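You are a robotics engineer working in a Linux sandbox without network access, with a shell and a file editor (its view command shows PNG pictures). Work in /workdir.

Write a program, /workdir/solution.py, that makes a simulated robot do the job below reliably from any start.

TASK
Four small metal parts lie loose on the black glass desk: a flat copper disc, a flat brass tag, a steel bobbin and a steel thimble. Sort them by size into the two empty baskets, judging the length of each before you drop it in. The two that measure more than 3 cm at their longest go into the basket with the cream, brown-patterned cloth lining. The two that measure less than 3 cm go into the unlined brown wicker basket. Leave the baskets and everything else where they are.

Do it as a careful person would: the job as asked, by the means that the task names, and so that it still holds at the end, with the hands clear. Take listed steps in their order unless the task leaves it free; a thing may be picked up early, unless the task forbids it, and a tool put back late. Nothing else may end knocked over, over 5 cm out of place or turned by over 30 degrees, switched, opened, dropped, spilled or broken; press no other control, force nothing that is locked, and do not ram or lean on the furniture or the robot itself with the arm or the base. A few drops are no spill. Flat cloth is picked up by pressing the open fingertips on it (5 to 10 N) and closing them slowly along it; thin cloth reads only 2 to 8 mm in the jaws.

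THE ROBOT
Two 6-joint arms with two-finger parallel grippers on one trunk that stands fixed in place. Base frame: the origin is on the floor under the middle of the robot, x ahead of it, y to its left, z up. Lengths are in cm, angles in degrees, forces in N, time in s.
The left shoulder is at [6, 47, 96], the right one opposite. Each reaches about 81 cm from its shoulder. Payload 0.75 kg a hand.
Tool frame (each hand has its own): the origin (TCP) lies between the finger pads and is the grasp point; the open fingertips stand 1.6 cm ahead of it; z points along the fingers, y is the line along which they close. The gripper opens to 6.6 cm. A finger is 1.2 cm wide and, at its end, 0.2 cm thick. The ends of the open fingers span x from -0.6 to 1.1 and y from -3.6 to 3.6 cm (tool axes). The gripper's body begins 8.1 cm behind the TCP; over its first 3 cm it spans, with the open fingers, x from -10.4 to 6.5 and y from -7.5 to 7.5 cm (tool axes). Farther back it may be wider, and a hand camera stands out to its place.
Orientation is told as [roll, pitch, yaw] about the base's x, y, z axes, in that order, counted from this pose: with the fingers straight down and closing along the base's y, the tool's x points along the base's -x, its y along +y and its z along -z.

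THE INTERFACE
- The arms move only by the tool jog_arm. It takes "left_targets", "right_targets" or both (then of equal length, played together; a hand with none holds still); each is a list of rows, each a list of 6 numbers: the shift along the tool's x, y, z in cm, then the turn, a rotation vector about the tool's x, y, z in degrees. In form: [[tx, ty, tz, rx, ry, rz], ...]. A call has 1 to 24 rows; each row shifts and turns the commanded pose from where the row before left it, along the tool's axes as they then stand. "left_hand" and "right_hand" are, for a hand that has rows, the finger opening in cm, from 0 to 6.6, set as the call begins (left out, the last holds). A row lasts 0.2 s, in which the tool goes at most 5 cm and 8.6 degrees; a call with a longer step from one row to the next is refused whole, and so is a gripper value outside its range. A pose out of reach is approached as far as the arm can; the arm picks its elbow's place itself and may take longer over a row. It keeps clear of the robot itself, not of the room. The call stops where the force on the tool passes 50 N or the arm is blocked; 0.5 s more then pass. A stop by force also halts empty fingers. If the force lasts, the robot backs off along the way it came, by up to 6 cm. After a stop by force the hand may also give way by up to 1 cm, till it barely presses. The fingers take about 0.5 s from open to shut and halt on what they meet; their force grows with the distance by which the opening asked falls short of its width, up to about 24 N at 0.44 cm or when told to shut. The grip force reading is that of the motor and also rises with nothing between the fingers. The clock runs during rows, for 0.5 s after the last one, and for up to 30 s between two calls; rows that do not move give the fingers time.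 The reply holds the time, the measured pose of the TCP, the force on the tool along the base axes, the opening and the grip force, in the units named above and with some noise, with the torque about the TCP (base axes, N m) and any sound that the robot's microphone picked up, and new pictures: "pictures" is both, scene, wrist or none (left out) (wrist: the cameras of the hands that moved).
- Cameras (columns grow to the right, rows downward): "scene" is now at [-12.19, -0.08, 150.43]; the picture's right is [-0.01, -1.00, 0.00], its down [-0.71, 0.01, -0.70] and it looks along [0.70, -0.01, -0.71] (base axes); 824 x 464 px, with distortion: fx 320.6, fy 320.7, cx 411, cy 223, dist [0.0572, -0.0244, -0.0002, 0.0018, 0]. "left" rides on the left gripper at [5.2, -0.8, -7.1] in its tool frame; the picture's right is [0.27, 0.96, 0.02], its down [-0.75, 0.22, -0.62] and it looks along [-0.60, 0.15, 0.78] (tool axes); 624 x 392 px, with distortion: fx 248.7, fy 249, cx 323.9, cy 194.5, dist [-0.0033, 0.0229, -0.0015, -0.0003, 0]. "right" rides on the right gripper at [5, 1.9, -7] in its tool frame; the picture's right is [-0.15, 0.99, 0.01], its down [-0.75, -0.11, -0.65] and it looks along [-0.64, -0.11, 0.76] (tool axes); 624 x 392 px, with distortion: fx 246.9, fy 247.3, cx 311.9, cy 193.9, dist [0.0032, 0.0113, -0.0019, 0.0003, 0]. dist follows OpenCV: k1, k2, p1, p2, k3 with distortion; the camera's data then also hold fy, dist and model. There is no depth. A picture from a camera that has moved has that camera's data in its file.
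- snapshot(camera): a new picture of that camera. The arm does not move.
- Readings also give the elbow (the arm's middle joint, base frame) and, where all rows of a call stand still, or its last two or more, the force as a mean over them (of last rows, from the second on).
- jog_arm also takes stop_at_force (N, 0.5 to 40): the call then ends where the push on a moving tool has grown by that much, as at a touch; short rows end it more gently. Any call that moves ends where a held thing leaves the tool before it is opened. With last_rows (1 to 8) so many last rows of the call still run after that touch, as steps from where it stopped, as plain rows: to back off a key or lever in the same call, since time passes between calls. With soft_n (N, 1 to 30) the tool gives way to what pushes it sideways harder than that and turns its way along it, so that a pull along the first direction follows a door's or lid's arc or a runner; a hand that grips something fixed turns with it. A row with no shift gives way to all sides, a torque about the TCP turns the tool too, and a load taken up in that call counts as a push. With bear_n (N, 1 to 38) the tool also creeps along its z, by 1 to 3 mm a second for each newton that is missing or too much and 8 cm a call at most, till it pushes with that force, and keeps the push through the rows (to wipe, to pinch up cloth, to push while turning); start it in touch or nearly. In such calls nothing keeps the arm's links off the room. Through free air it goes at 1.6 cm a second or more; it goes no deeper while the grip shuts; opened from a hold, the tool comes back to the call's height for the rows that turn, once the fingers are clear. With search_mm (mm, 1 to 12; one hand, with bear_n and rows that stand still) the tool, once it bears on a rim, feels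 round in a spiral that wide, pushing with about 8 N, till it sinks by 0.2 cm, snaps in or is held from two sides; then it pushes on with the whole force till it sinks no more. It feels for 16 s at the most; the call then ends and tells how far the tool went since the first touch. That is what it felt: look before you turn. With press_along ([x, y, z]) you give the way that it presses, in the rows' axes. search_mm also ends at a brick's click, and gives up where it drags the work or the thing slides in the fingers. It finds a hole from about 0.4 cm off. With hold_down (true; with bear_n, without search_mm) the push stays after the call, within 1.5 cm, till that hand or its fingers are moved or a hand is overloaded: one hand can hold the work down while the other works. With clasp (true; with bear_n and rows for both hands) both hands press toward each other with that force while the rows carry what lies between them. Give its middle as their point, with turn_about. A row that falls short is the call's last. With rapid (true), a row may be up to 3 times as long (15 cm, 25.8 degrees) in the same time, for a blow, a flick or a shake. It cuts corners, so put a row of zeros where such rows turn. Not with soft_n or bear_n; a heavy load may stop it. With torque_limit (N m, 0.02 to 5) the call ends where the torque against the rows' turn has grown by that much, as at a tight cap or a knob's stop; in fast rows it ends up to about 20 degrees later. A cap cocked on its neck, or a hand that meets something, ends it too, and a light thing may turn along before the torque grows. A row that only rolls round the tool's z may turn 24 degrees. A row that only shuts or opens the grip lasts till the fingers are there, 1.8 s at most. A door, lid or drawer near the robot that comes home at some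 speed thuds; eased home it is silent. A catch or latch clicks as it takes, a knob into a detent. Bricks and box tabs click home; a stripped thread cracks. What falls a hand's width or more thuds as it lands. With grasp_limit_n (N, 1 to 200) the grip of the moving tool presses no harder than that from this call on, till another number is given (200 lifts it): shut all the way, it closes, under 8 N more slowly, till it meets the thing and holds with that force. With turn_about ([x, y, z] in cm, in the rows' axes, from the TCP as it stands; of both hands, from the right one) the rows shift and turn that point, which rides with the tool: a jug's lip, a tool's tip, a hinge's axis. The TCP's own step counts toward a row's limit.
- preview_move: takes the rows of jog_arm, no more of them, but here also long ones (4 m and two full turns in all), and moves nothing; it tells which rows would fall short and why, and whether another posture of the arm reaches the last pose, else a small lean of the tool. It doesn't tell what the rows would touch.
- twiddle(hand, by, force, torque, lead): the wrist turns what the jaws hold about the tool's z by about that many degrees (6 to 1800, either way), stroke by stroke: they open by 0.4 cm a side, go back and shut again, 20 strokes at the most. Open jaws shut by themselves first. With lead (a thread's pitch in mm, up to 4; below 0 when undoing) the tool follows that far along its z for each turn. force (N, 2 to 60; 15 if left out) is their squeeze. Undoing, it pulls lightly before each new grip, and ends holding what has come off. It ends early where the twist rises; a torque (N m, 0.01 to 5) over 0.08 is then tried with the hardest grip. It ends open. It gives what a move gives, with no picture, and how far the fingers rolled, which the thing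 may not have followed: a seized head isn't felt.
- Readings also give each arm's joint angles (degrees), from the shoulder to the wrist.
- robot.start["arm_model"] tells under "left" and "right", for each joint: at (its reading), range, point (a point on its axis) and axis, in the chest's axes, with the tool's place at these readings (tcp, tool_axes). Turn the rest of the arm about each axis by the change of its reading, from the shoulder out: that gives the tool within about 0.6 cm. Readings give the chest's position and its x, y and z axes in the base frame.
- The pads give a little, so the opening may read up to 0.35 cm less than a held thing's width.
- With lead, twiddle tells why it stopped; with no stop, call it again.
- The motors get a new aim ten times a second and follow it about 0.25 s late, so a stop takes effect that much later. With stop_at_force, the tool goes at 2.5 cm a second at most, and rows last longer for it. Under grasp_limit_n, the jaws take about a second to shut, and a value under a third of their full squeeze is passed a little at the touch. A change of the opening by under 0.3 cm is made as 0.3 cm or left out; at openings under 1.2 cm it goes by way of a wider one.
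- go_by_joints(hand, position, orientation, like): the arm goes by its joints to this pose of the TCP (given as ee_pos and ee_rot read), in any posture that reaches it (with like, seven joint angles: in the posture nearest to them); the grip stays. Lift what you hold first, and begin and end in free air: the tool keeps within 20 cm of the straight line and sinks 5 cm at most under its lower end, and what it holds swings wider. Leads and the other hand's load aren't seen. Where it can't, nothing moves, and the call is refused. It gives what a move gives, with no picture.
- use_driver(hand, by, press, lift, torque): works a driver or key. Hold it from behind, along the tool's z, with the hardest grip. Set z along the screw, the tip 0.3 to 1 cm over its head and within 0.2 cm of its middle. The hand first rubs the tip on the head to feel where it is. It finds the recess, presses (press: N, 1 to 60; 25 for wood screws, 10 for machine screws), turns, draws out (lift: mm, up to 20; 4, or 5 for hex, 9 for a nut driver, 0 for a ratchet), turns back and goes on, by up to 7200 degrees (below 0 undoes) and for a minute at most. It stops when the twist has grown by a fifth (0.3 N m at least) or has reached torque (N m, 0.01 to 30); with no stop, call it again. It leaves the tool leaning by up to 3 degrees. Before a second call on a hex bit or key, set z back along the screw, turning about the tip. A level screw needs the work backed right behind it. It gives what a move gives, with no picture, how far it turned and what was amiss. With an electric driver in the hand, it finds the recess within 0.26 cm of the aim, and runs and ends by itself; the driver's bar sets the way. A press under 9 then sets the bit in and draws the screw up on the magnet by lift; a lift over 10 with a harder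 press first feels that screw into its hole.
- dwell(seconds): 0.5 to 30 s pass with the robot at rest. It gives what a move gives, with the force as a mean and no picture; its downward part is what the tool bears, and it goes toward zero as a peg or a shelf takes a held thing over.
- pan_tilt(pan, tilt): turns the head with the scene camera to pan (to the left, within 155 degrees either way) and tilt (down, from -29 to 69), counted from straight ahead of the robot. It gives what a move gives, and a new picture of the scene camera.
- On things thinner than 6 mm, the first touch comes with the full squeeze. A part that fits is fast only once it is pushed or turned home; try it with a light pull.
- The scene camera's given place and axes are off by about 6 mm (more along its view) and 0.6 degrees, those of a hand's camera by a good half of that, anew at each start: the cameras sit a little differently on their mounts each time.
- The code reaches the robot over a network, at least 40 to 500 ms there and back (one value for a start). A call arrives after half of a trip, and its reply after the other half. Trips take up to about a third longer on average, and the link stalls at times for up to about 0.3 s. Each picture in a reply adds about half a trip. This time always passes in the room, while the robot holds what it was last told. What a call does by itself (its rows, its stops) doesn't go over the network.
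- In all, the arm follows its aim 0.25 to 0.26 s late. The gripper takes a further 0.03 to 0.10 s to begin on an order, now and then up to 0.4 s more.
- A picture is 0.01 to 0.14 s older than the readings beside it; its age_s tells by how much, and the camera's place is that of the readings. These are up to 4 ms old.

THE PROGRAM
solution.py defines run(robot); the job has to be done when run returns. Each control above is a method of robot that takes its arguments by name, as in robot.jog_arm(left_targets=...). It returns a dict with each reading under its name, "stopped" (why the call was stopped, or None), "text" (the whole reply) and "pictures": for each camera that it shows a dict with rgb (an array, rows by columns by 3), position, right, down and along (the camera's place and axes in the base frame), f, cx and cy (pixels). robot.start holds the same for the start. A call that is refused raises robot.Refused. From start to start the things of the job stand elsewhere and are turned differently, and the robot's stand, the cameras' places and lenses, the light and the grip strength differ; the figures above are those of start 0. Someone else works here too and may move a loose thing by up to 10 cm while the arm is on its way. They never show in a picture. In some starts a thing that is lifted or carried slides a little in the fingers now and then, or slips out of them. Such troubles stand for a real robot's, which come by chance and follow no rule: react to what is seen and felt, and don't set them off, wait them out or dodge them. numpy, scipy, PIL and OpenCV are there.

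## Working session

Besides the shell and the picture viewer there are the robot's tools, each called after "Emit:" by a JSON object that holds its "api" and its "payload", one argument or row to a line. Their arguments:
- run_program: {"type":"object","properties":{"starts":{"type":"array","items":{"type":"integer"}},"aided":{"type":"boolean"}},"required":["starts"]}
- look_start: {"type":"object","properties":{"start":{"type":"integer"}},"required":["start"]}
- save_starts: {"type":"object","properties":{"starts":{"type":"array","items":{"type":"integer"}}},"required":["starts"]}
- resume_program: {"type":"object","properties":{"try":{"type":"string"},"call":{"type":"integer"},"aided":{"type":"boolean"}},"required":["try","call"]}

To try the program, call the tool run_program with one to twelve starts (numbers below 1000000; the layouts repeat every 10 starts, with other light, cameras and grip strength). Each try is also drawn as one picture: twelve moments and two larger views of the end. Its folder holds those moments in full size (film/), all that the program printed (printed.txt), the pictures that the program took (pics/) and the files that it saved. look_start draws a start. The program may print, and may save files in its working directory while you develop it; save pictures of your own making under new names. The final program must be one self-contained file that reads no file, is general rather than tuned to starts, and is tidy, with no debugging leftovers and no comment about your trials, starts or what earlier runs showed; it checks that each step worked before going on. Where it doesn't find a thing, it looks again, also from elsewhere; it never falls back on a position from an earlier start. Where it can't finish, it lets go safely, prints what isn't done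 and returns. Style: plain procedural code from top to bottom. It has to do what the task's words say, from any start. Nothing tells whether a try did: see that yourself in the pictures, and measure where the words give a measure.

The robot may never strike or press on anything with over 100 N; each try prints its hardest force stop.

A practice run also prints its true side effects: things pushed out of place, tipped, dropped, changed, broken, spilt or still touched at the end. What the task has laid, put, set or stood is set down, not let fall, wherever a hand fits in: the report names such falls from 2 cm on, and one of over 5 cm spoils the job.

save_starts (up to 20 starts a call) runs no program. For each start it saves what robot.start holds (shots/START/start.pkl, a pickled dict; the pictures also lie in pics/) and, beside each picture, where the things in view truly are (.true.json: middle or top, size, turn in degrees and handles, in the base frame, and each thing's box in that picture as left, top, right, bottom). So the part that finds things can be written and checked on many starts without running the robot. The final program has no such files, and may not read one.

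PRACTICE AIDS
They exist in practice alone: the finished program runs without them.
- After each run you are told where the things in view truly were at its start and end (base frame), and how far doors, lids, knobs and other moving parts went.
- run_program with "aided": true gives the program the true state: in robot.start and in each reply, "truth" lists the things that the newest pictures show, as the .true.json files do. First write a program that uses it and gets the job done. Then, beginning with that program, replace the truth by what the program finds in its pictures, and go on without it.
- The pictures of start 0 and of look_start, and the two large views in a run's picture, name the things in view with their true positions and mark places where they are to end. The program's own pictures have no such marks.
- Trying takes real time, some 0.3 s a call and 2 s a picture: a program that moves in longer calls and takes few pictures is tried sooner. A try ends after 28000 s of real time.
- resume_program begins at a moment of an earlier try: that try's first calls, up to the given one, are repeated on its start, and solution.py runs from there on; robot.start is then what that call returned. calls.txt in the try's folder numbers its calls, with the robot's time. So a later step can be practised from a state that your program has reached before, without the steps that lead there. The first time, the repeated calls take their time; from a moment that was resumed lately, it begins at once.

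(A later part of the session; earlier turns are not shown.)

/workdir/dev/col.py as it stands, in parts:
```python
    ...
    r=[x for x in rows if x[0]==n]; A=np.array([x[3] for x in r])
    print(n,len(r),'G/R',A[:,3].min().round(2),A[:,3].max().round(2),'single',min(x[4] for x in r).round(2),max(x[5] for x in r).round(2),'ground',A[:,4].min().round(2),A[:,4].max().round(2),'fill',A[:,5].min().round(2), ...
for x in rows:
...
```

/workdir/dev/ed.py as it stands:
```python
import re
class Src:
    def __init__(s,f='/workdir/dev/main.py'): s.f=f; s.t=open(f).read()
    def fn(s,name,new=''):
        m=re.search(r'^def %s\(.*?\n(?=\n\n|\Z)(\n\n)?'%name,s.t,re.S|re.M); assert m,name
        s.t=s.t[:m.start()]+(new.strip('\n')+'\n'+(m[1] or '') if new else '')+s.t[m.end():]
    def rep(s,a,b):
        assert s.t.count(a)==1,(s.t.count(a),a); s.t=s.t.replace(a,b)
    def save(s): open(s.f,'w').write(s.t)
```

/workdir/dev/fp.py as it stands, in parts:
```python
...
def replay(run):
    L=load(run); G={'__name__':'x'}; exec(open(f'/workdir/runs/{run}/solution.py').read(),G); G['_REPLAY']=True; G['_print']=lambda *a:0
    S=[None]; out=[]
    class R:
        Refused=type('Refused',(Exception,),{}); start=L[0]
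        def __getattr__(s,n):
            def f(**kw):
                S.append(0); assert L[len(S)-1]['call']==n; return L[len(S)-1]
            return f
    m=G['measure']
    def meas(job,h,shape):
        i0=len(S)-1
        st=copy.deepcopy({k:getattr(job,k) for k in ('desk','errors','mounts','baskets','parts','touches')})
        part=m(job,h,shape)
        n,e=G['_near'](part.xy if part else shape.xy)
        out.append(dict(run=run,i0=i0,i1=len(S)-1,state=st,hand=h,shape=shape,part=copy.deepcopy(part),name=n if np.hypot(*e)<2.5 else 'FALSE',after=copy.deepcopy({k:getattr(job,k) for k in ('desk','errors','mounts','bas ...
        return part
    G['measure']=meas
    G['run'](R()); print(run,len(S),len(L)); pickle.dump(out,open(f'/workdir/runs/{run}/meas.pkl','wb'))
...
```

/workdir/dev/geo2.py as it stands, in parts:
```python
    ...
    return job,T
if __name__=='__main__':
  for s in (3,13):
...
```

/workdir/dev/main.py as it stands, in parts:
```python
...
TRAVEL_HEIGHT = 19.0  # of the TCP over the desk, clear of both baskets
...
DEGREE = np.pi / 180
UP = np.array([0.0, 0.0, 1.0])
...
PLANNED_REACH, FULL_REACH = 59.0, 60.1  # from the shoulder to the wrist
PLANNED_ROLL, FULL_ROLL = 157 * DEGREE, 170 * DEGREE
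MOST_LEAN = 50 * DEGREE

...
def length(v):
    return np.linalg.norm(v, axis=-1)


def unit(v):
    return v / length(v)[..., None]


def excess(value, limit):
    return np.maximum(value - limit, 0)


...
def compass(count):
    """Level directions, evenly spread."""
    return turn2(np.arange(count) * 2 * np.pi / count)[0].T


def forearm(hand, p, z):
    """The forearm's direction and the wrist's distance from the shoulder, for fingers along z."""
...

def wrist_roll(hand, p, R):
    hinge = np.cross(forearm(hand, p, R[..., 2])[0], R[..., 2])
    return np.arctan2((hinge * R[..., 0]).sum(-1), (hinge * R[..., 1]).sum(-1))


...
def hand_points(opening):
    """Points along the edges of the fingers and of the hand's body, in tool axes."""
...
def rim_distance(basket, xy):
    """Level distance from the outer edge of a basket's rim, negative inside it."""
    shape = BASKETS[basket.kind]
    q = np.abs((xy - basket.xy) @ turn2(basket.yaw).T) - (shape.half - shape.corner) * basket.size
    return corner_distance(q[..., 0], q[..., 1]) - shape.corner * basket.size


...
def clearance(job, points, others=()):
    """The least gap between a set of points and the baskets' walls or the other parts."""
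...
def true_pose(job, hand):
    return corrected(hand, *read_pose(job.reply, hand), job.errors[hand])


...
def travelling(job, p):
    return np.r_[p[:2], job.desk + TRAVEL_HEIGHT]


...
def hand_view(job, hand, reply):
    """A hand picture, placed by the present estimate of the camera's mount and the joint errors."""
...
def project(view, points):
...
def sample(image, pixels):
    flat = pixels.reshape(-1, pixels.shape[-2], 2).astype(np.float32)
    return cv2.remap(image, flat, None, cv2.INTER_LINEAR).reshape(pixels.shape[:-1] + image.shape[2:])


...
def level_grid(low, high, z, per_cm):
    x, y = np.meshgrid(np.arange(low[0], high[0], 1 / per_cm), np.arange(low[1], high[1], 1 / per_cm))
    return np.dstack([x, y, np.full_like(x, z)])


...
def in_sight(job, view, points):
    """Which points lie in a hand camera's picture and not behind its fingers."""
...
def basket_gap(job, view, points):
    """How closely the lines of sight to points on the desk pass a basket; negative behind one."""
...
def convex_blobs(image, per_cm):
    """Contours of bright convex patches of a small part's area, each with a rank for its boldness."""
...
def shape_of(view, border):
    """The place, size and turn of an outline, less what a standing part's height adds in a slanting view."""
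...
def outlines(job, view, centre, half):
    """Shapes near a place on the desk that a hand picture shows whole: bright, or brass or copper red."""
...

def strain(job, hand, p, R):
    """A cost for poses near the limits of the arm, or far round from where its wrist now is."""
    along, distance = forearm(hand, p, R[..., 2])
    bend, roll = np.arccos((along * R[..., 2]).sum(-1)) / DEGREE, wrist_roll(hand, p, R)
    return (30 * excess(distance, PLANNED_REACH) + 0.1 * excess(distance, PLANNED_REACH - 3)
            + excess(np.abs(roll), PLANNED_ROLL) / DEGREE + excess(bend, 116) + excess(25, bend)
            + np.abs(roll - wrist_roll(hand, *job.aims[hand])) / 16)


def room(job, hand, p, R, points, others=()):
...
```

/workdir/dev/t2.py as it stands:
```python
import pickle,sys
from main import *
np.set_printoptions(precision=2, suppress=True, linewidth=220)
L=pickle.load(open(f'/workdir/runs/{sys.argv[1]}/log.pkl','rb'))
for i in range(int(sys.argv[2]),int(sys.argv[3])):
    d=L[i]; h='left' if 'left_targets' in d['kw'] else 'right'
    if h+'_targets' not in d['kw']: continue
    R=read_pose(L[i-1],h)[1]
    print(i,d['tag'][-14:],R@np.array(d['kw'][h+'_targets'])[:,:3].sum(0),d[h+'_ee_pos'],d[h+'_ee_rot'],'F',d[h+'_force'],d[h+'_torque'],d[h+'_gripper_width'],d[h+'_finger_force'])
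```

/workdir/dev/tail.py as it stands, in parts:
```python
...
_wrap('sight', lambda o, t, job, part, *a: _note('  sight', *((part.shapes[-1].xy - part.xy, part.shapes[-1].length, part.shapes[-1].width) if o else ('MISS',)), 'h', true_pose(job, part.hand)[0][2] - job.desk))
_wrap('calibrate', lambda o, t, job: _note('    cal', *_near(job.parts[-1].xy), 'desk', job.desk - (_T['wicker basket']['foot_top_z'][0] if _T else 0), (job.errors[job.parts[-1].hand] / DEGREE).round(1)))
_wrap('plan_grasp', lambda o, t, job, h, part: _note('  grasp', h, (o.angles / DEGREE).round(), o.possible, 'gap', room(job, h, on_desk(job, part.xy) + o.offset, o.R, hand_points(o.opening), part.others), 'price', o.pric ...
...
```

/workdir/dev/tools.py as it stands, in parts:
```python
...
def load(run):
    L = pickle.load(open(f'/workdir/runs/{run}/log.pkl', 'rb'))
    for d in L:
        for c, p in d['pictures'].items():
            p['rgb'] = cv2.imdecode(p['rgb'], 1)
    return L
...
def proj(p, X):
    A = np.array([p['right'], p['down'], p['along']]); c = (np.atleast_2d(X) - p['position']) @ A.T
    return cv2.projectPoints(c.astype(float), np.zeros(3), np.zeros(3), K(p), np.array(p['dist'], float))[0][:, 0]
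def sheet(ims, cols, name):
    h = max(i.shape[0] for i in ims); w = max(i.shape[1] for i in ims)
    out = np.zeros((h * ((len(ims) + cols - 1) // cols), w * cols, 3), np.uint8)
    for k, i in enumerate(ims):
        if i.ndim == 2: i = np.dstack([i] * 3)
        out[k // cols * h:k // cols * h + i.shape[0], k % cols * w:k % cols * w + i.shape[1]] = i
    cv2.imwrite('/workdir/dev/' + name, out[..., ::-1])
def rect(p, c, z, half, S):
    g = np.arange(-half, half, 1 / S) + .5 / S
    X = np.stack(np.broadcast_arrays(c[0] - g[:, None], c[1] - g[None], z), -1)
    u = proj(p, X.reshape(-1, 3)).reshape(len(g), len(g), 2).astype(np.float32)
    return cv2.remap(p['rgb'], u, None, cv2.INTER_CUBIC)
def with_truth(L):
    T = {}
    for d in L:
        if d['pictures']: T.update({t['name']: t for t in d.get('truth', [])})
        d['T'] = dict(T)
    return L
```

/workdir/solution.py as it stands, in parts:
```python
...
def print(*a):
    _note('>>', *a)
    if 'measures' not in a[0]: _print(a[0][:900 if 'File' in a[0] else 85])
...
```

```bash
cd /workdir && for s in 17; do echo == $s; grep -v -e '  sight' -e '   cal' -e release -e ' head ' runs/015_start$s/notes.txt | awk '$1>200 || /TIP/ || /bobbin/'  | cut -c1-130 | head -120; done; grep -e TIP -e 'inspect.*bobbin' -e 'false.*bobbin \[ *-\?[0-2]\.' runs/015_start{16,19,26}/notes.txt | cut -c1-140
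```

```text
== 17
 45 inspect right [ 39.25 -12.  ] steel bobbin [ 0.03 -0.04] 2.25 2.25 0 True l [-0.2  0.5] q0.87 w [-0.3  0.3] q0.95
 45 TIP? steel bobbin -71.27 13.98
 65 inspect right [ 39.5 -12. ] steel bobbin [0.05 0.03] 2.25 2.25 0 True l [-0.2  0.6] q0.87 w [-0.3  0.3] q0.95
 65 TIP? steel bobbin -66.11 13.30
 85 inspect right [ 39.75 -12.  ] steel bobbin [0.07 0.11] 2.25 2.25 0 True l [-0.1  0.6] q0.87 w [-0.2  0.3] q0.96
 85 TIP? steel bobbin -83.52 11.15
119 TIPPED steel bobbin
127    TRUE MOVE locate_baskets steel bobbin [39.4, -11.9, 79.1] [39.4, -12.3, 79.5] [2.1, 2.1, 1.2] 7.00
168 TIP? thimble 65.57 143.74
205    TRUE MOVE locate_baskets thimble [42.0, -0.4, 91.9] [42.3, 0.2, 79.5] [1.8, 1.8, 2.0] -116.00
210 inspect left [42.  0.] thimble [-0.14 -0.11] 1.81 1.81 0 True l [-0.4  0.1] q0.87 w [-0.4  0.2] q0.96
210 TIP? thimble 45.85 129.84
210   grasp left [95. 10. -1.] True gap 5.40 price 0.26 t 0.11
210   grasp right [-153.   10.    0.] True gap 3.44 price 0.39 t 0.17
219 inspect right [42.16  0.09] thimble [-0.01  0.08] 1.85 1.75 0 True l [-0.3  0.3] q0.87 w [-0.2  0.3] q0.96
219 >> A part measures 1.8 cm, so it belongs in the wicker basket.
219   grasp right [-149.   10.   -0.] True gap 3.49 price 0.27 t 0.15
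233   touch [-0.18 -0.2   0.03] [-0.  -0.5 -0.2] [-15.1, -17.9, 6.3]
234 PICKED 1.65 32.90
239    TRUE MOVE put_in_basket thimble [61.3, -11.7, 93.6] [62.2, -10.7, 83.8] [1.8, 1.8, 2.0] 149.00
244 PUT {'lined': 2, 'wicker': 1}
250    TRUE MOVE locate_baskets thimble [62.2, -10.7, 83.8] [61.4, -9.0, 79.7] [1.8, 1.8, 2.0] -67.00
252 inspect right [ 40.   -12.25] None
259   not on desk [72.5  30.66] copper disc [ 9.5  -1.74]
259   false shape [73.09 30.88] 1.76 1.28 copper disc [10.09 -1.52]
259 inspect left [80.5 28. ] None
263 inspect left [44.5  34.75] None
264 inspect left [37.5 34.5] None
268   false shape [65.66 24.55] 1.75 1.25 copper disc [ 2.66 -7.85]
270   false shape [70.63 30.5 ] 2.12 2.12 copper disc [ 7.63 -1.9 ]
270 inspect left [72.5 22.5] None
271 inspect left [60.  10.5] None
272 inspect left [63.  3.] None
273 inspect left [67.5 13.5] None
274 inspect left [52.5  7.5] None
275 inspect left [57. 18.] None
276 inspect left [70.5  6. ] None
277 inspect left [55.5  0. ] None
281   false shape [54.73 26.1 ] 1.42 1.42 brass fob [-5.87 -5.6 ]
281 inspect left [64.5 21. ] None
282 inspect left [49.5 15. ] None
284 inspect left [76.5 12. ] None
285 inspect left [46.5  1.5] None
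287 inspect left [54.  25.5] None
288 inspect left [43.5  9. ] None
289 inspect left [46.5 22.5] None
292 inspect right [52.5 -7.5] None
294 inspect left [40.5 16.5] None
298   false shape [70.64 30.48] 2.08 2.08 copper disc [ 7.64 -1.92]
298 inspect left [81.  19.5] None
299 inspect left [37.5  3. ] None
300 inspect left [34.5 10.5] None
301 inspect left [39.  25.5] None
304 inspect right [ 48. -15.] None
309   false shape [60.56 49.25] 1.62 1.62 copper disc [-2.44 16.85]
311   false shape [62.69 49.38] 1.88 1.88 copper disc [-0.31 16.98]
311 inspect left [52.5 39. ] None
313 inspect right [ 52.5 -22.5] None
314 inspect right [ 42. -21.] None
316 inspect left [40.5 42. ] None
319   false shape [74.62 48.66] 1.88 1.88 copper disc [11.62 16.26]
321   false shape [72.38 48.5 ] 2.00 2.00 copper disc [ 9.38 16.1 ]
321 inspect left [84.  40.5] None
325 inspect right [ 40.   -12.25] None
332   not on desk [72.21 30.53] copper disc [ 9.21 -1.87]
332   false shape [72.79 30.78] 2.07 1.26 copper disc [ 9.79 -1.62]
332 inspect left [80.25 28.  ] None
336 inspect left [44.5  34.75] None
337 inspect left [37.5  34.75] None
341   false shape [65.64 24.57] 1.68 1.24 copper disc [ 2.64 -7.83]
343   false shape [70.64 30.48] 2.08 2.08 copper disc [ 7.64 -1.92]
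343 inspect left [72.5 22.5] None
344 inspect left [60.  9.] None
347   false shape [64.06 22.54] 1.80 1.80 brass fob [ 3.46 -9.16]
347 inspect left [63.  16.5] None
348 inspect left [67.5  6. ] None
349 inspect left [52.5 12. ] None
350 inspect left [57.   1.5] None
351 inspect left [70.5 13.5] None
352 inspect left [55.5 19.5] None
355 inspect right [64.5 -1.5] None
357 inspect left [49.5  4.5] None
358 inspect left [46.5 18. ] None
360 inspect right [54. -6.] None
362 inspect left [43.5 10.5] None
367   false shape [66.41 25.74] 2.01 1.33 copper disc [ 3.41 -6.66]
367 inspect left [78.  16.5] None
371 inspect right [46.5 -3. ] None
374 inspect left [52.5 27. ] None
375 inspect left [40.5  3. ] None
376 inspect left [43.5 25.5] None
377 inspect left [37.5 16.5] None
381 inspect right [ 48. -12.] None
384 inspect left [34.5  9. ] None
389   false shape [ 39.52 -12.21] 2.31 2.31 steel bobbin [0.12 0.09]
389 inspect right [37.5 -4.5] None
392 inspect left [34.5 24. ] None
396   false shape [60.57 49.05] 1.78 1.78 copper disc [-2.43 16.65]
398   false shape [62.69 49.16] 1.81 1.81 copper disc [-0.31 16.76]
398 inspect left [52.5 39. ] None
401 inspect right [ 51.  -19.5] None
402 inspect right [ 42. -21.] None
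407   false shape [74.53 48.69] 1.90 1.90 copper disc [11.53 16.29]
409   false shape [72.31 48.53] 1.94 1.94 copper disc [ 9.31 16.13]
409 inspect left [84.  40.5] None
410 >> Not done: only 1 of 2 parts are known to be in the wicker basket.
runs/015_start16/notes.txt: 44 TIP? thimble 36.98 9.16
runs/015_start16/notes.txt: 74 TIPPED thimble
runs/015_start16/notes.txt:133 inspect left [40.5 44. ] steel bobbin [-0.43 -0.12] 2.38 2.38 0 True l [-0.4  0.5] q0.90 w [-0.1  0.3] q0.97
runs/015_start16/notes.txt:133 TIP? steel bobbin 92.83 9.05
runs/015_start16/notes.txt:171 TIPPED steel bobbin
runs/015_start16/notes.txt:217   false shape [30.69 49.22] 2.06 2.06 steel bobbin [-0.21  0.02]
runs/015_start16/notes.txt:259   false shape [30.63 49.46] 2.57 2.57 steel bobbin [-0.27  0.26]
runs/015_start16/notes.txt:265   false shape [30.59 49.42] 2.27 2.27 steel bobbin [-0.31  0.22]
runs/015_start16/notes.txt:270   false shape [30.53 49.27] 2.44 2.44 steel bobbin [-0.37  0.07]
runs/015_start16/notes.txt:375   false shape [30.59 49.28] 2.19 2.19 steel bobbin [-0.31  0.08]
runs/015_start16/notes.txt:385   false shape [30.66 49.41] 2.31 2.31 steel bobbin [-0.24  0.21]
runs/015_start16/notes.txt:392   false shape [30.66 49.22] 2.06 2.06 steel bobbin [-0.24  0.02]
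runs/015_start19/notes.txt: 43 inspect right [ 32.25 -14.5 ] steel bobbin [ 0.35 -1.02] 2.19 2.19 0 True l [-1.  -0.1] q0.82 w [-0.4  0.3] q
runs/015_start19/notes.txt: 43 TIP? steel bobbin 116.28 9.01
runs/015_start19/notes.txt: 74 TIPPED steel bobbin
runs/015_start19/notes.txt:125 TIP? thimble 78.96 504.46
runs/015_start19/notes.txt:228   false shape [29.92 -4.09] 4.36 1.68 steel bobbin [-2.88 10.11]
runs/015_start19/notes.txt:233   false shape [30.84  2.43] 4.07 1.53 steel bobbin [-1.96 16.63]
runs/015_start19/notes.txt:239   false shape [ 33.27 -14.69] 2.10 2.10 steel bobbin [ 0.47 -0.49]
runs/015_start19/notes.txt:245   false shape [31.51 10.17] 5.89 1.79 steel bobbin [-1.29 24.37]
runs/015_start19/notes.txt:324 TIP? thimble -174.36 1743.01
runs/015_start19/notes.txt:340   false shape [29.92 -3.96] 4.62 1.68 steel bobbin [-2.88 10.24]
runs/015_start26/notes.txt: 48 inspect left [30.   48.75] steel bobbin [-0.41  0.04] 2.25 2.25 0 True l [-0.3  0.8] q0.92 w [0.2 0.9] q0.95
runs/015_start26/notes.txt: 48 TIP? steel bobbin -73.61 9.07
runs/015_start26/notes.txt: 83 TIPPED steel bobbin
runs/015_start26/notes.txt: 96 TIP? thimble 33.57 9.20
runs/015_start26/notes.txt:125 TIPPED thimble
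runs/015_start26/notes.txt:272   false shape [32.81 68.66] 1.96 1.94 steel bobbin [ 2.21 20.56]
```

```bash
cd /workdir/dev && grep -e STOP -e '>> L' -e 'basket \[' ../runs/015_start17/notes.txt | cut -c1-150; grep -B3 -A8 '^324 inspect' ../runs/015_start19/notes.txt | cut -c1-170; python t2.py 015_start17 52 60;  cat > crops.py <<'EOF'
import sys
from tools import *
name=sys.argv[1]; ims=[]
for spec in sys.argv[2:]:
    run,a,b=spec.split(':'); L=with_truth(load(run)); n=0
    for i in range(int(a),min(int(b),len(L))):
        d=L[i]
        for c,p in d['pictures'].items():
            if c=='scene': continue
            t=[t for t in d['truth'] if t['name']==name]
            if not t: continue
            X=np.array(t[0]['centre']); v=X-p['position']
            if np.hypot(*v[:2])>0.55*-v[2]: continue
            u=proj(p,X)[0]
            if not(20<u[0]<600 and 20<u[1]<370): continue
            im=rect(p,X,X[2],4,16); cv2.putText(im,f'{run[-2:]}:{i}',(2,10),0,.35,(0,255,255)); ims.append(im); n+=1
        if n>=10: break
sheet(ims,10,'a.png')
EOF
python crops.py 'steel bobbin' 015_start16:172:999 015_start17:120:999 015_start19:75:999 015_start26:84:999
```

```text
 53    TRUE MOVE pick_up wicker basket [59.1, -15.1, 84.2] [59.9, -14.6, 84.2] [19.0, 24.0, 11.5] -62.00
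 54    STOP pick_up/touch_down stopped in row 4 (right hand): the force on the tool passed its limit at 50 N (t
 54 >> Looking again: stopped in row 4 (right hand): the force on the tool passed its limit at 50 N (the readings are from after the stop); the comman
 59    TRUE MOVE locate_baskets wicker basket [59.9, -14.6, 84.2] [60.2, -14.3, 84.2] [19.0, 24.0, 11.5] -62.00
 73    TRUE MOVE pick_up wicker basket [60.2, -14.3, 84.2] [60.7, -13.8, 84.2] [19.0, 24.0, 11.5] -61.00
 74    STOP pick_up/touch_down stopped in row 4 (right hand): the force on the tool passed its limit at 50 N (t
 74 >> Looking again: stopped in row 4 (right hand): the force on the tool passed its limit at 50 N (the readings are from after the stop); the comman
121 >> Looking again: the arm fell short of a pose.
123 >> Looking again: the arm fell short of a pose.
322   sight [-0.06  0.26] 1.33 1.33 h 19.07
324   sight [0.01 0.31] 1.42 1.42 h 15.87
324     cal thimble [28.01  7.13] desk 0.35 [ 1.4 -0.  -0.1 -3.6 -1.6 -3.1]
324 inspect right [73.5 -4.5] thimble [28.01  7.13] 1.34 1.34 0 False l [-0.6 -0. ] q0.82 w [-0.3  0.5] q0.90
324 TIP? thimble -174.36 1743.01
324   grasp left [-14. -50. -20.] False gap -0.95 price 709.13 t 0.25
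324   grasp right [ 11. -50.  20.] False gap -1.33 price 422.68 t 0.23
324   release left tipz 11.76 lean 49.98 roll 7.02 gap 1.60 t 0.92
324   release right tipz 1.51 lean 11.87 roll 4.94 gap 3.03 t 0.89
324 >> A part measures 1.3 cm, so it belongs in the wicker basket.
324   grasp right [ 11. -50.  20.] False gap -1.33 price 422.68 t 0.24
324   DRAG right None t 0.57
52 pick_up [ 0.04  0.19 -7.14] [39.71, -12.45, 88.68] [-1.0, 46.0, -72.8] F [4.5, 1.0, 6.5] [-0.07, 0.17, 0.26] 4.29 0.0
53 pick_up [ 0.09  0.07 -5.39] [40.56, -11.75, 85.96] [4.8, 47.2, -67.6] F [-18.3, -13.4, 28.1] [-0.86, -1.6, -0.41] 4.29 0.0
54 _up/touch_down [-0.36 -0.45 -3.51] [40.86, -11.54, 85.95] [6.3, 47.5, -66.3] F [2.1, 2.6, 0.4] [-0.29, -0.36, -0.1] 4.29 0.0
55 park/rise [-0.04 -0.02  5.79] [40.58, -11.7, 90.2] [2.7, 47.1, -69.4] F [-0.7, -0.6, -9.3] [0.07, -0.24, -0.24] 4.29 0.1
56 park/rise [0.18 0.1  5.79] [40.82, -11.59, 96.07] [2.7, 47.1, -69.4] F [-0.2, -1.0, -9.6] [0.13, -0.19, -0.25] 4.29 0.1
57 park [-31.16 -45.88  13.21] [22.82, -63.58, 115.01] [0.6, 0.5, -45.5] F [-6.8, 8.5, -12.7] [-0.1, -0.24, -0.02] 4.29 0.1
58 set_opening [0. 0. 0.] [22.82, -63.59, 115.02] [0.6, 0.5, -45.5] F [-1.6, 0.3, -2.1] [0.05, 0.03, 0.07] 6.6 0.0
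```

View /workdir/dev/a.png

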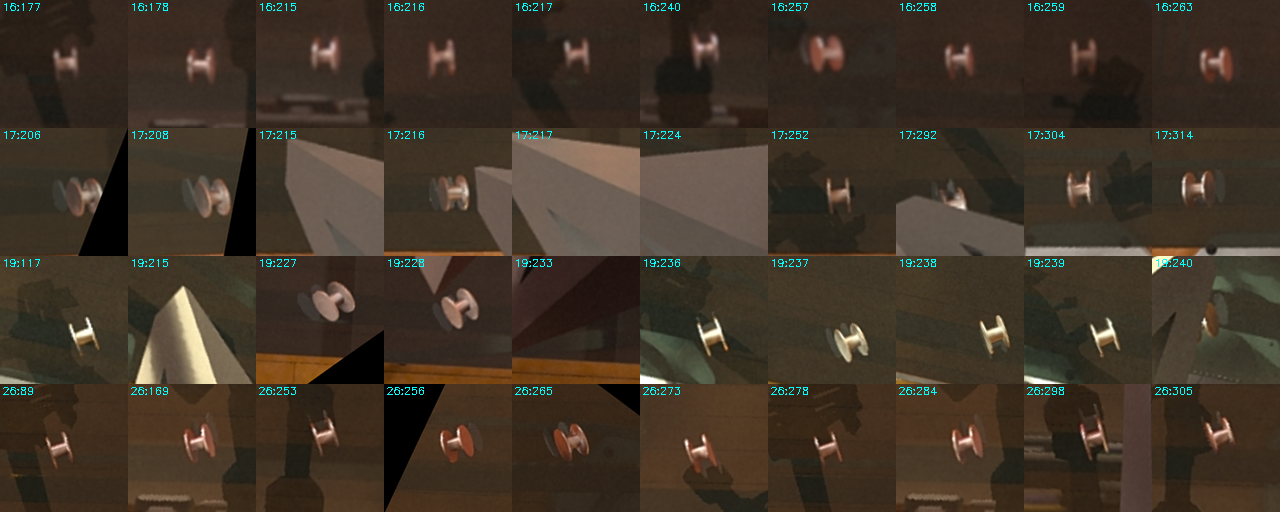

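```bash
cd /workdir/dev && cat > st.py <<'EOF'
import sys,copy
from tools import *
def replay(run):
    L=load(run); G={'__name__':'x'}; exec(open(f'/workdir/runs/{run}/solution.py').read(),G); G['_REPLAY']=True; G['_print']=lambda *a:0
    S=[None]; out={}; J=[]
    f0=G['park']
    def park(job,h): J[:]=[job]; return f0(job,h)
    G['park']=park
    class R:
        Refused=type('Refused',(Exception,),{}); start=L[0]
        def __getattr__(s,n):
            def f(**kw):
                S.append(0); i=len(S)-1; assert L[i]['call']==n
                if L[i]['pictures'] and hasattr(J[0],'baskets'): out[i]=copy.deepcopy({k:getattr(J[0],k) for k in ('desk','errors','mounts','baskets','aims')})
                return L[i]
            return f
    G['run'](R()); print(run,len(S),len(L)); pickle.dump(out,open(f'/workdir/runs/{run}/st.pkl','wb'))
for r in sys.argv[1:]: replay(r)
EOF
(timeout 570 python st.py 015_start17 015_start26 > fpa.txt 2>&1 &  timeout 570 python st.py 015_start19 015_start16 > fpb.txt 2>&1; wait); cat fpa.txt fpb.txt
cat > t3.py <<'EOF'
import pickle
from main import *
np.set_printoptions(precision=2, suppress=True, linewidth=220)
L=pickle.load(open('/workdir/runs/015_start17/log.pkl','rb')); S=pickle.load(open('/workdir/runs/015_start17/st.pkl','rb'))
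for i in (52,53,72,73):
    job=SimpleNamespace(**S[i]); job.reply=L[i]; p,R=true_pose(job,'right'); pts=hand_points(4.3)
    g=np.array([clearance(job,(p+R@q)[None]) for q in pts]); print(i,g.min(),pts[g.argmin()])
for i in range(119,126): print(i,L[i]['tag'],L[i]['right_ee_pos'],L[i]['right_ee_rot'],L[i]['right_joint angles'],[l[:300] for l in L[i]['text'].split('\n') if 'reach' in l])
EOF
python t3.py
```

```text
015_start17 411 411
015_start26 331 331
015_start19 377 377
015_start16 432 432
52 0.39268565233774577 [-2.    3.95 -3.6 ]
53 -0.6525066529985976 [-2.1   4.45 -5.  ]
72 0.7291157500988692 [-2.1   4.45 -5.  ]
73 -0.5797327301472572 [-2.2   4.95 -6.5 ]
119 let_go/set_opening [39.18, -11.56, 84.48] [-0.6, -45.9, -84.9] [57.1, 64.5, 0.0, 35.3, -28.9, 116.4, 137.8] []
120 park/rise [38.59, -12.27, 89.47] [-2.7, -47.4, -83.8] [57.1, 60.2, 0.0, 35.0, -30.3, 122.4, 134.4] []
121 park/rise [38.21, -12.94, 94.38] [-2.3, -46.9, -83.8] [57.1, 54.7, 0.0, 36.2, -31.7, 125.5, 131.7] ['right hand out of reach, approached as far as the arm can: row 4 (row 4: joint 5 at its end (1 is at the shoulder); short by 1.7 cm and 0.0 degrees)']
122 park/rise [37.83, -13.54, 95.95] [-2.5, -47.0, -83.7] [57.1, 51.7, 0.0, 38.9, -31.9, 125.9, 131.4] []
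123 park/rise [37.83, -13.55, 95.96] [-2.5, -47.1, -83.7] [57.1, 51.7, 0.0, 38.9, -31.9, 125.9, 131.4] ['right hand out of reach, approached as far as the arm can: row 1 (row 1: joint 5 at its end (1 is at the shoulder); short by 1.7 cm and 0.0 degrees)']
124 park [24.22, -58.91, 112.57] [-0.7, -2.8, -42.9] [-32.1, -27.0, 0.0, 103.4, -1.3, 101.0, 10.6] []
125 park [22.59, -64.91, 114.51] [2.6, 0.8, -44.8] [-49.3, -18.9, 0.0, 93.2, 2.7, 106.8, -3.8] []
```

```bash
cd /workdir/dev && cat > det.py <<'EOF'
import sys,pickle,time
from main import *
import main,tools
from multiprocessing import Pool
P=('thimble', 'steel bobbin', 'copper disc', 'brass fob')
def work(run):
    L=tools.with_truth(tools.load(run)); S=pickle.load(open(f'/workdir/runs/{run}/st.pkl','rb')); out=[]
    for i,st in S.items():
        d=L[i]
        if not d['tag'].startswith('inspect'): continue
        for h in ('left','right'):
            if h not in d['pictures']: continue
            job=SimpleNamespace(**st); v=hand_view(job,h,d); c=v.position[:2]
            t=time.process_time(); sh=outlines(job,v,c,13.0); t=time.process_time()-t
            crop=lambda xy: sample(v.rgb,project(v,level_grid(xy-3,xy+3.1,job.desk+.6,14)))[:84,:84].astype(np.uint8).copy()
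            used=set()
            for tr in d['truth']:
                if tr['name'] not in P: continue
                X=np.array(tr['centre'])
                if np.abs(X[:2]-c).max()>13: continue
                m=[k for k,s in enumerate(sh) if length(s.xy-X[:2])<2.2]; used|=set(m)
                if min(rim_distance(b,X[:2]) for b in job.baskets.values())<0 or np.abs(X[:2]-c).max()>9: continue
                ring=X+np.pad(compass(12),((0,0),(0,1)))*(max(tr['size'])/2+.8)
                if not (in_sight(job,v,ring).all() and basket_gap(job,v,ring).min()>0): continue
                name=tr['name']+(' lying' if tr['name']=='steel bobbin' and X[2]-d['T']['wicker basket']['foot_top_z'][0]>.85 else '')
                out.append((name,run,i,bool(m),(sh[m[0]].length,sh[m[0]].width,sh[m[0]].yaw/DEGREE%180) if m else (0,0,0),crop(X[:2]),t))
            for k,s in enumerate(sh):
                if k not in used: out.append(('FALSE',run,i,True,(s.length,s.width,0),crop(s.xy),t))
    return out
if __name__=='__main__':
    R=sum(Pool(2).map(work,sys.argv[1:]),[])
    for n in sorted({r[0] for r in R}):
        r=[x for x in R if x[0]==n]; A=np.array([x[4] for x in r if x[3]]).reshape(-1,3)
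        print(n,len(A),'of',len(r),*([np.percentile(A[:,k],[0,10,50,90,100]).round(2) for k in (0,1)] if len(A) else []))
    print('t',np.mean([r[6] for r in R]))
    def lab(r):
        cv2.putText(r[5],f'{r[1][-2:]}:{r[2]}',(1,9),0,.3,(0,255,255)); cv2.putText(r[5],'%.1f %.1f %.0f'%r[4],(1,81),0,.3,(0,255,0) if r[3] else (255,0,0)); return r[5]
    tools.sheet([lab(r) for r in R if 'lying' in r[0] or not r[3]][:120],15,'a.png')
    F=[r for r in R if r[0]=='FALSE']
    tools.sheet([lab(r) for r in F[::len(F)//120+1]],15,'b.png')
EOF
time python det.py 015_start16 015_start17 015_start19 015_start26
```

```text
FALSE 1078 of 1078 [1.25 1.58 1.86 2.16 7.35] [1.2  1.41 1.81 2.05 5.66]
brass fob 17 of 17 [5.97 6.04 6.12 6.26 6.26] [2.67 2.71 2.76 2.86 2.96]
copper disc 18 of 18 [3.62 3.62 3.69 3.81 3.81] [3.58 3.62 3.62 3.75 3.76]
steel bobbin 23 of 23 [2.19 2.2  2.25 2.3  2.38] [2.19 2.19 2.25 2.3  2.38]
steel bobbin lying 8 of 47 [2.06 2.08 2.29 2.36 2.47] [2.06 2.08 2.29 2.36 2.47]
thimble 36 of 36 [1.3  1.74 1.89 2.23 2.34] [1.3  1.72 1.88 2.02 2.13]
t 0.06794562740278916
real	0m19.487s
user	0m34.879s
sys	0m2.689s
```

View /workdir/dev/b.png

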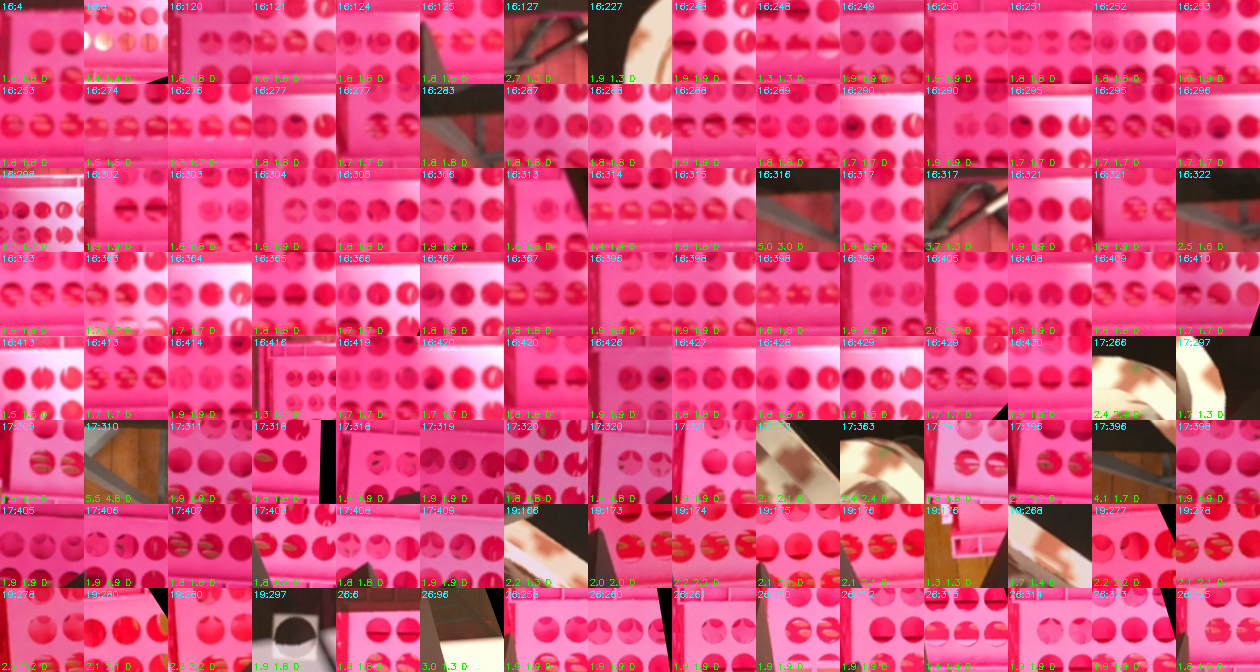

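```bash
cd /workdir/dev && sed -i 's/,fill\])/,fill,np.percentile(np.ptp(out,axis=1),30),np.percentile(out.max(1),30)])/; s/^    print(n,len(r),/    print(n,len(r),"chroma",np.sort(A[:,6])[-3:],"bright",np.sort(A[:,7])[-3:],/' col.py && python col.py | cut -c1-120; cat > e1.py <<'EOF'
from ed import *
s=Src()
s.fn('under_glass','''def on_glass(view, shape):
    """Whether a shape has colourless glass round it, and not the green tint of the desk's frame under it."""
    middle = shape.border.mean(0)
    inside = sample(view.rgb, project(view, np.linspace(middle, shape.border, 7)[1:-1])) + 5
    around = sample(view.rgb, project(view, shape.border + 0.5 * unit(shape.border - middle)))
    return (np.percentile(np.ptp(around, axis=-1), 30) < 75
            and np.median(inside[..., 1] / inside[..., 0]) < (0.97 if shape.square else 1.12))
''')
s.fn('outlines','''def outlines(job, view, centre, half):
    """Shapes near a place on the desk that a hand picture shows whole: bright, or brass or copper red."""
    per_cm = 16
    grid = level_grid(centre - half, centre + half, job.desk + 0.6, per_cm)
    plan = sample(view.rgb, project(view, grid))
    brightness, redness = plan.max(-1), excess(plan[..., 0], 1.5 * plan[..., 2]) + 15
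    gaps_filled = cv2.morphologyEx(brightness, cv2.MORPH_CLOSE, cv2.getStructuringElement(cv2.MORPH_ELLIPSE, (25, 25)))
    blobs = [(rank * weight, edge) for image, weight in ((brightness, 1), (redness, 0.25), (gaps_filled, 0.2))
             for rank, edge in convex_blobs(image, per_cm)]
    shapes = []
    for _, edge in sorted(blobs, key=lambda blob: -blob[0]):
        shape = shape_of(view, grid[edge[:, 1], edge[:, 0]])
        if shape.width > 1.1 and shape.length < 7.5 and all(length(shape.xy - other.xy) > 1.6 for other in shapes):
            shapes.append(shape)
    return [shape for shape in shapes if in_sight(job, view, shape.border).all()
            and basket_gap(job, view, shape.border).mean() > -0.5 and on_glass(view, shape)]
''')
s.save()
EOF
python e1.py; time python det.py 015_start16 015_start17 015_start19 015_start26
```

```text
FALSE 2 chroma [ 7.69 17.19] bright [34.11 50.13] G/R 1.01 1.03 single 1.01 1.03 ground 0.85 0.91 fill 0.88 0.92
brass fob 18 chroma [32.77 33.34 34.29] bright [66.53 72.16 83.2 ] G/R 0.64 0.99 single 0.62 1.05 ground 0.74 0.97 fill 
copper disc 12 chroma [28.64 29.47 30.82] bright [60.17 60.41 62.6 ] G/R 0.37 0.48 single 0.37 0.51 ground 0.75 0.82 fil
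steel bobbin 24 chroma [24.92 25.68 26.14] bright [55.22 58.51 59.63] G/R 0.72 0.94 single 0.71 0.95 ground 0.76 0.91 fi
thimble 40 chroma [30.47 31.57 33.12] bright [68.74 69.93 95.3 ] G/R 0.64 0.94 single 0.62 0.95 ground 0.74 0.96 fill 0.
('FALSE', '009_start3', 374, array([57.22, 57.41, 50.12,  1.01,  0.91,  0.88,  7.69, 34.11]), np.float64(1.0112028121948
('FALSE', '009_start8', 310, array([61.  , 62.61, 47.82,  1.03,  0.85,  0.92, 17.19, 50.13], dtype=float32), np.float32(
FALSE 182 of 182 [1.31 1.59 2.07 4.46 7.35] [1.1  1.16 1.47 2.4  5.66]
brass fob 17 of 17 [5.97 6.04 6.12 6.26 6.26] [2.67 2.71 2.76 2.86 2.96]
copper disc 18 of 18 [3.62 3.62 3.69 3.81 3.81] [3.58 3.62 3.62 3.75 3.76]
steel bobbin 23 of 23 [2.19 2.2  2.25 2.3  2.38] [2.19 2.19 2.25 2.3  2.38]
steel bobbin lying 47 of 47 [1.24 1.56 1.97 2.27 2.47] [1.24 1.47 1.62 2.17 2.47]
thimble 36 of 36 [1.3  1.74 1.89 2.23 2.34] [1.3  1.72 1.88 2.02 2.13]
t 0.06918024547678021
real	0m24.049s
user	0m43.826s
sys	0m2.710s
```

View /workdir/dev/b.png

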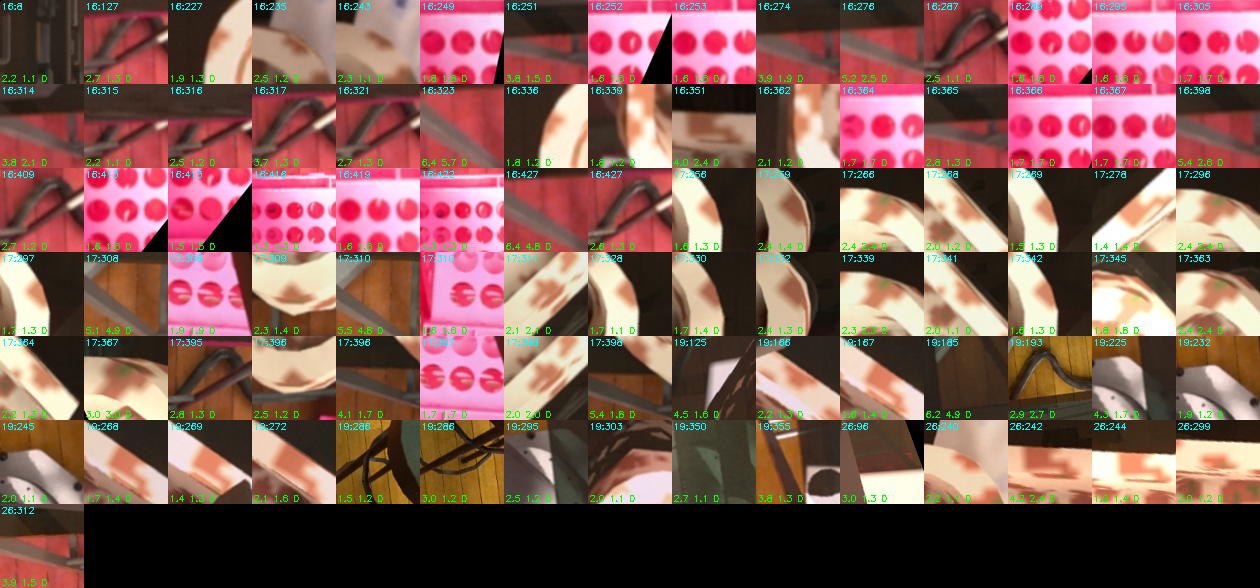

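View /workdir/dev/a.png

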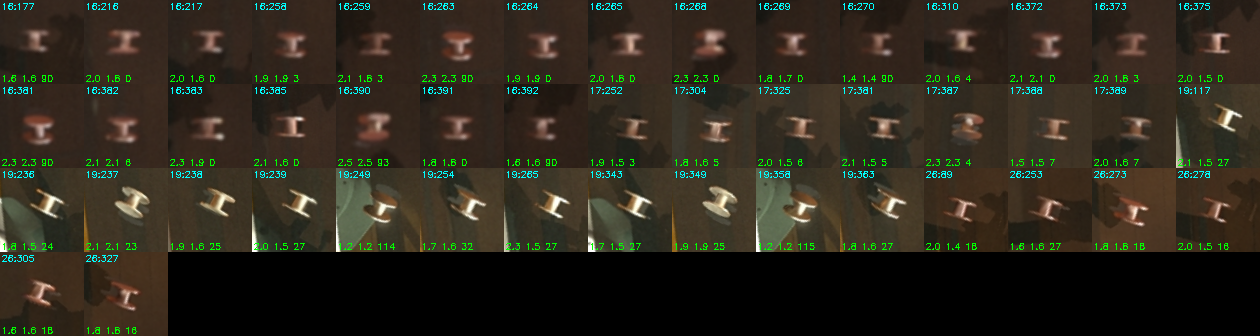

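```bash
cd /workdir/dev && cat > e1.py <<'EOF'
from ed import *
s=Src()
s.fn('on_glass','''def on_glass(view, shape):
    """Whether a shape has dark glass round it, and lacks the green tint of the desk's frame under the glass."""
    middle = shape.border.mean(0)
    inside = sample(view.rgb, project(view, np.linspace(middle, shape.border, 7)[1:-1])) + 5
    around = sample(view.rgb, project(view, shape.border + 0.5 * unit(shape.border - middle)))
    tint = np.median(inside[..., 1] / inside[..., 0])
    return np.percentile(around[:, 0], 40) < 150 and tint < (0.97 if shape.square else 1.12)
''')
s.fn('strain','''def strain(job, hand, p, R):
    """A cost for poses near the limits of the arm, or far round from where its wrist now is."""
    z, roll = R[..., 2], wrist_roll(hand, p, R)
    distance = forearm(hand, p, z)[1]
    return (30 * excess(distance, PLANNED_REACH) + 0.1 * excess(distance, PLANNED_REACH - 3)
            + (excess(np.abs(roll), PLANNED_ROLL) + excess(LEAST_BEND, wrist_bend(hand, p, z))
               + excess(wrist_bend(hand, travelling(job, p), z), MOST_BEND)) / DEGREE
            + np.abs(roll - wrist_roll(hand, *job.aims[hand])) / 16)
''')
s.rep('''def wrist_roll(''','''def wrist_bend(hand, p, z):
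    return np.arccos((forearm(hand, p, z)[0] * z).sum(-1))


def wrist_roll(''')
s.rep('''    return np.r_[p[:2], job.desk + TRAVEL_HEIGHT]''','''    return p * [1, 1, 0] + UP * (job.desk + TRAVEL_HEIGHT)''')
s.rep('''MOST_LEAN = 50 * DEGREE''','''LEAST_BEND, MOST_BEND = 25 * DEGREE, 120 * DEGREE
MOST_LEAN = 50 * DEGREE''')
s.save()
EOF
python e1.py; python det.py 015_start16 015_start17 015_start19 015_start26; cat > t3.py <<'EOF'
import pickle,sys,glob
from main import *
F={}
for f in sorted(sum((glob.glob(f'/workdir/runs/{a}*/log.pkl') for a in sys.argv[1:]),[])):
    L=pickle.load(open(f,'rb'))
    for i,d in enumerate(L):
        h='left' if 'left_targets' in d['kw'] else 'right'
        if h+'_targets' in d['kw']: F.setdefault(d['tag'],[]).append((d[h+'_force'][2],f.split('/')[-2],i))
for k,v in F.items(): v.sort(); print(k,len(v),v[-4:])
EOF
python t3.py 008 009 013 014 015
```

```text
FALSE 88 of 88 [1.36 1.67 2.66 5.42 7.35] [1.1  1.15 1.36 4.03 5.66]
brass fob 17 of 17 [5.97 6.04 6.12 6.26 6.26] [2.67 2.71 2.76 2.86 2.96]
copper disc 18 of 18 [3.62 3.62 3.69 3.81 3.81] [3.58 3.62 3.62 3.75 3.76]
steel bobbin 23 of 23 [2.19 2.2  2.25 2.3  2.38] [2.19 2.19 2.25 2.3  2.38]
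steel bobbin lying 47 of 47 [1.24 1.56 1.97 2.27 2.47] [1.24 1.47 1.62 2.17 2.47]
thimble 36 of 36 [1.3  1.74 1.89 2.23 2.34] [1.3  1.72 1.88 2.02 2.13]
t 0.06548366350655026
park 361 [(8.2, '015_start16', 431), (8.6, '013_start6', 130), (9.0, '008_start6', 195), (9.6, '014_start16', 167)]
inspect 1117 [(6.4, '008_start6', 126), (6.4, '009_start6', 4), (6.8, '013_start6', 4), (6.9, '015_start26', 278)]
inspect/measure 1418 [(7.4, '009_start3', 8), (7.7, '015_start16', 375), (7.8, '015_start16', 385), (7.9, '015_start16', 133)]
pick_up/rise 338 [(0.6, '014_start17', 158), (1.5, '013_start18', 106), (1.7, '015_start19', 136), (3.2, '009_start3', 251)]
pick_up 697 [(8.1, '008_start6', 15), (8.1, '009_start6', 15), (25.0, '015_start17', 73), (28.1, '015_start17', 53)]
pick_up/set_opening 307 [(22.5, '009_start3', 415), (25.6, '013_start18', 311), (29.6, '009_start3', 389), (31.6, '013_start6', 23)]
pick_up/touch_down 938 [(23.5, '008_start8', 290), (23.8, '008_start8', 174), (23.8, '008_start8', 232), (30.6, '013_start6', 22)]
put_in_basket/rise 188 [(-1.8, '009_start7', 23), (3.3, '013_start18', 26), (3.9, '008_start9', 203), (6.0, '008_start3', 213)]
put_in_basket 397 [(6.5, '013_start6', 169), (6.6, '008_start6', 72), (6.7, '008_start20', 106), (6.9, '008_start9', 244)]
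put_in_basket/let_go/set_opening 164 [(5.4, '014_start19', 228), (5.7, '008_start9', 245), (5.7, '013_start3', 235), (5.9, '008_start2', 34)]
put_in_basket/let_go 164 [(3.2, '008_start3', 249), (3.5, '009_start2', 68), (4.0, '013_start3', 234), (4.1, '013_start8', 325)]
park/rise 380 [(3.3, '014_start19', 35), (3.8, '013_start6', 129), (3.8, '014_start16', 53), (4.1, '008_start20', 111)]
set_opening 180 [(7.5, '015_start16', 36), (7.8, '015_start26', 223), (8.0, '014_start16', 55), (8.1, '013_start6', 131)]
inspect/rise 50 [(-2.8, '015_start16', 299), (-2.5, '014_start19', 187), (-1.6, '015_start17', 333), (-1.2, '015_start17', 261)]
put_on_desk/rise 34 [(-4.8, '008_start1', 124), (-3.6, '008_start1', 125), (-1.8, '013_start18', 156), (-1.4, '008_start7', 180)]
put_on_desk 47 [(6.7, '013_start3', 180), (6.7, '014_start19', 135), (6.7, '015_start17', 188), (7.6, '013_start13', 244)]
put_on_desk/touch_down 105 [(9.2, '015_start17', 195), (9.8, '013_start3', 103), (10.1, '013_start13', 252), (12.3, '008_start4', 172)]
put_on_desk/let_go/set_opening 34 [(7.1, '008_start1', 135), (7.5, '014_start19', 144), (7.8, '008_start4', 173), (8.1, '013_start8', 278)]
put_on_desk/let_go 34 [(-6.9, '009_start3', 92), (-6.9, '014_start17', 135), (-6.4, '008_start9', 147), (-4.0, '008_start7', 192)]
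inspect/park/rise 90 [(-5.1, '008_start8', 357), (-4.2, '009_start8', 48), (-3.9, '013_start13', 268), (-1.3, '015_start17', 369)]
inspect/park 243 [(5.9, '008_start5', 201), (5.9, '014_start17', 227), (6.4, '008_start5', 220), (7.4, '008_start5', 209)]
drag_clear/rise 22 [(-1.9, '013_start8', 185), (1.3, '013_start8', 121), (2.0, '013_start8', 216), (3.3, '013_start13', 187)]
drag_clear 100 [(9.4, '013_start3', 308), (10.5, '013_start3', 306), (20.4, '013_start18', 250), (26.2, '013_start18', 286)]
drag_clear/set_opening 11 [(-0.2, '013_start18', 265), (0.9, '013_start3', 290), (1.3, '013_start18', 347), (5.6, '013_start13', 189)]
drag_clear/touch_down 96 [(10.3, '013_start8', 201), (11.6, '013_start18', 284), (13.2, '013_start18', 249), (19.7, '013_start18', 285)]
 12 [(-0.6, '015_start17', 106), (1.8, '015_start16', 154), (2.1, '015_start26', 66), (4.1, '015_start19', 60)]
touch_down 62 [(15.8, '015_start26', 77), (17.8, '015_start16', 165), (19.4, '015_start26', 76), (21.4, '015_start16', 164)]
let_go/set_opening 12 [(1.2, '015_start16', 71), (2.2, '015_start17', 116), (4.4, '015_start26', 122), (8.5, '015_start19', 71)]
let_go 12 [(-8.8, '015_start19', 72), (-8.6, '015_start17', 118), (-8.3, '015_start26', 124), (-6.0, '015_start17', 117)]
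```

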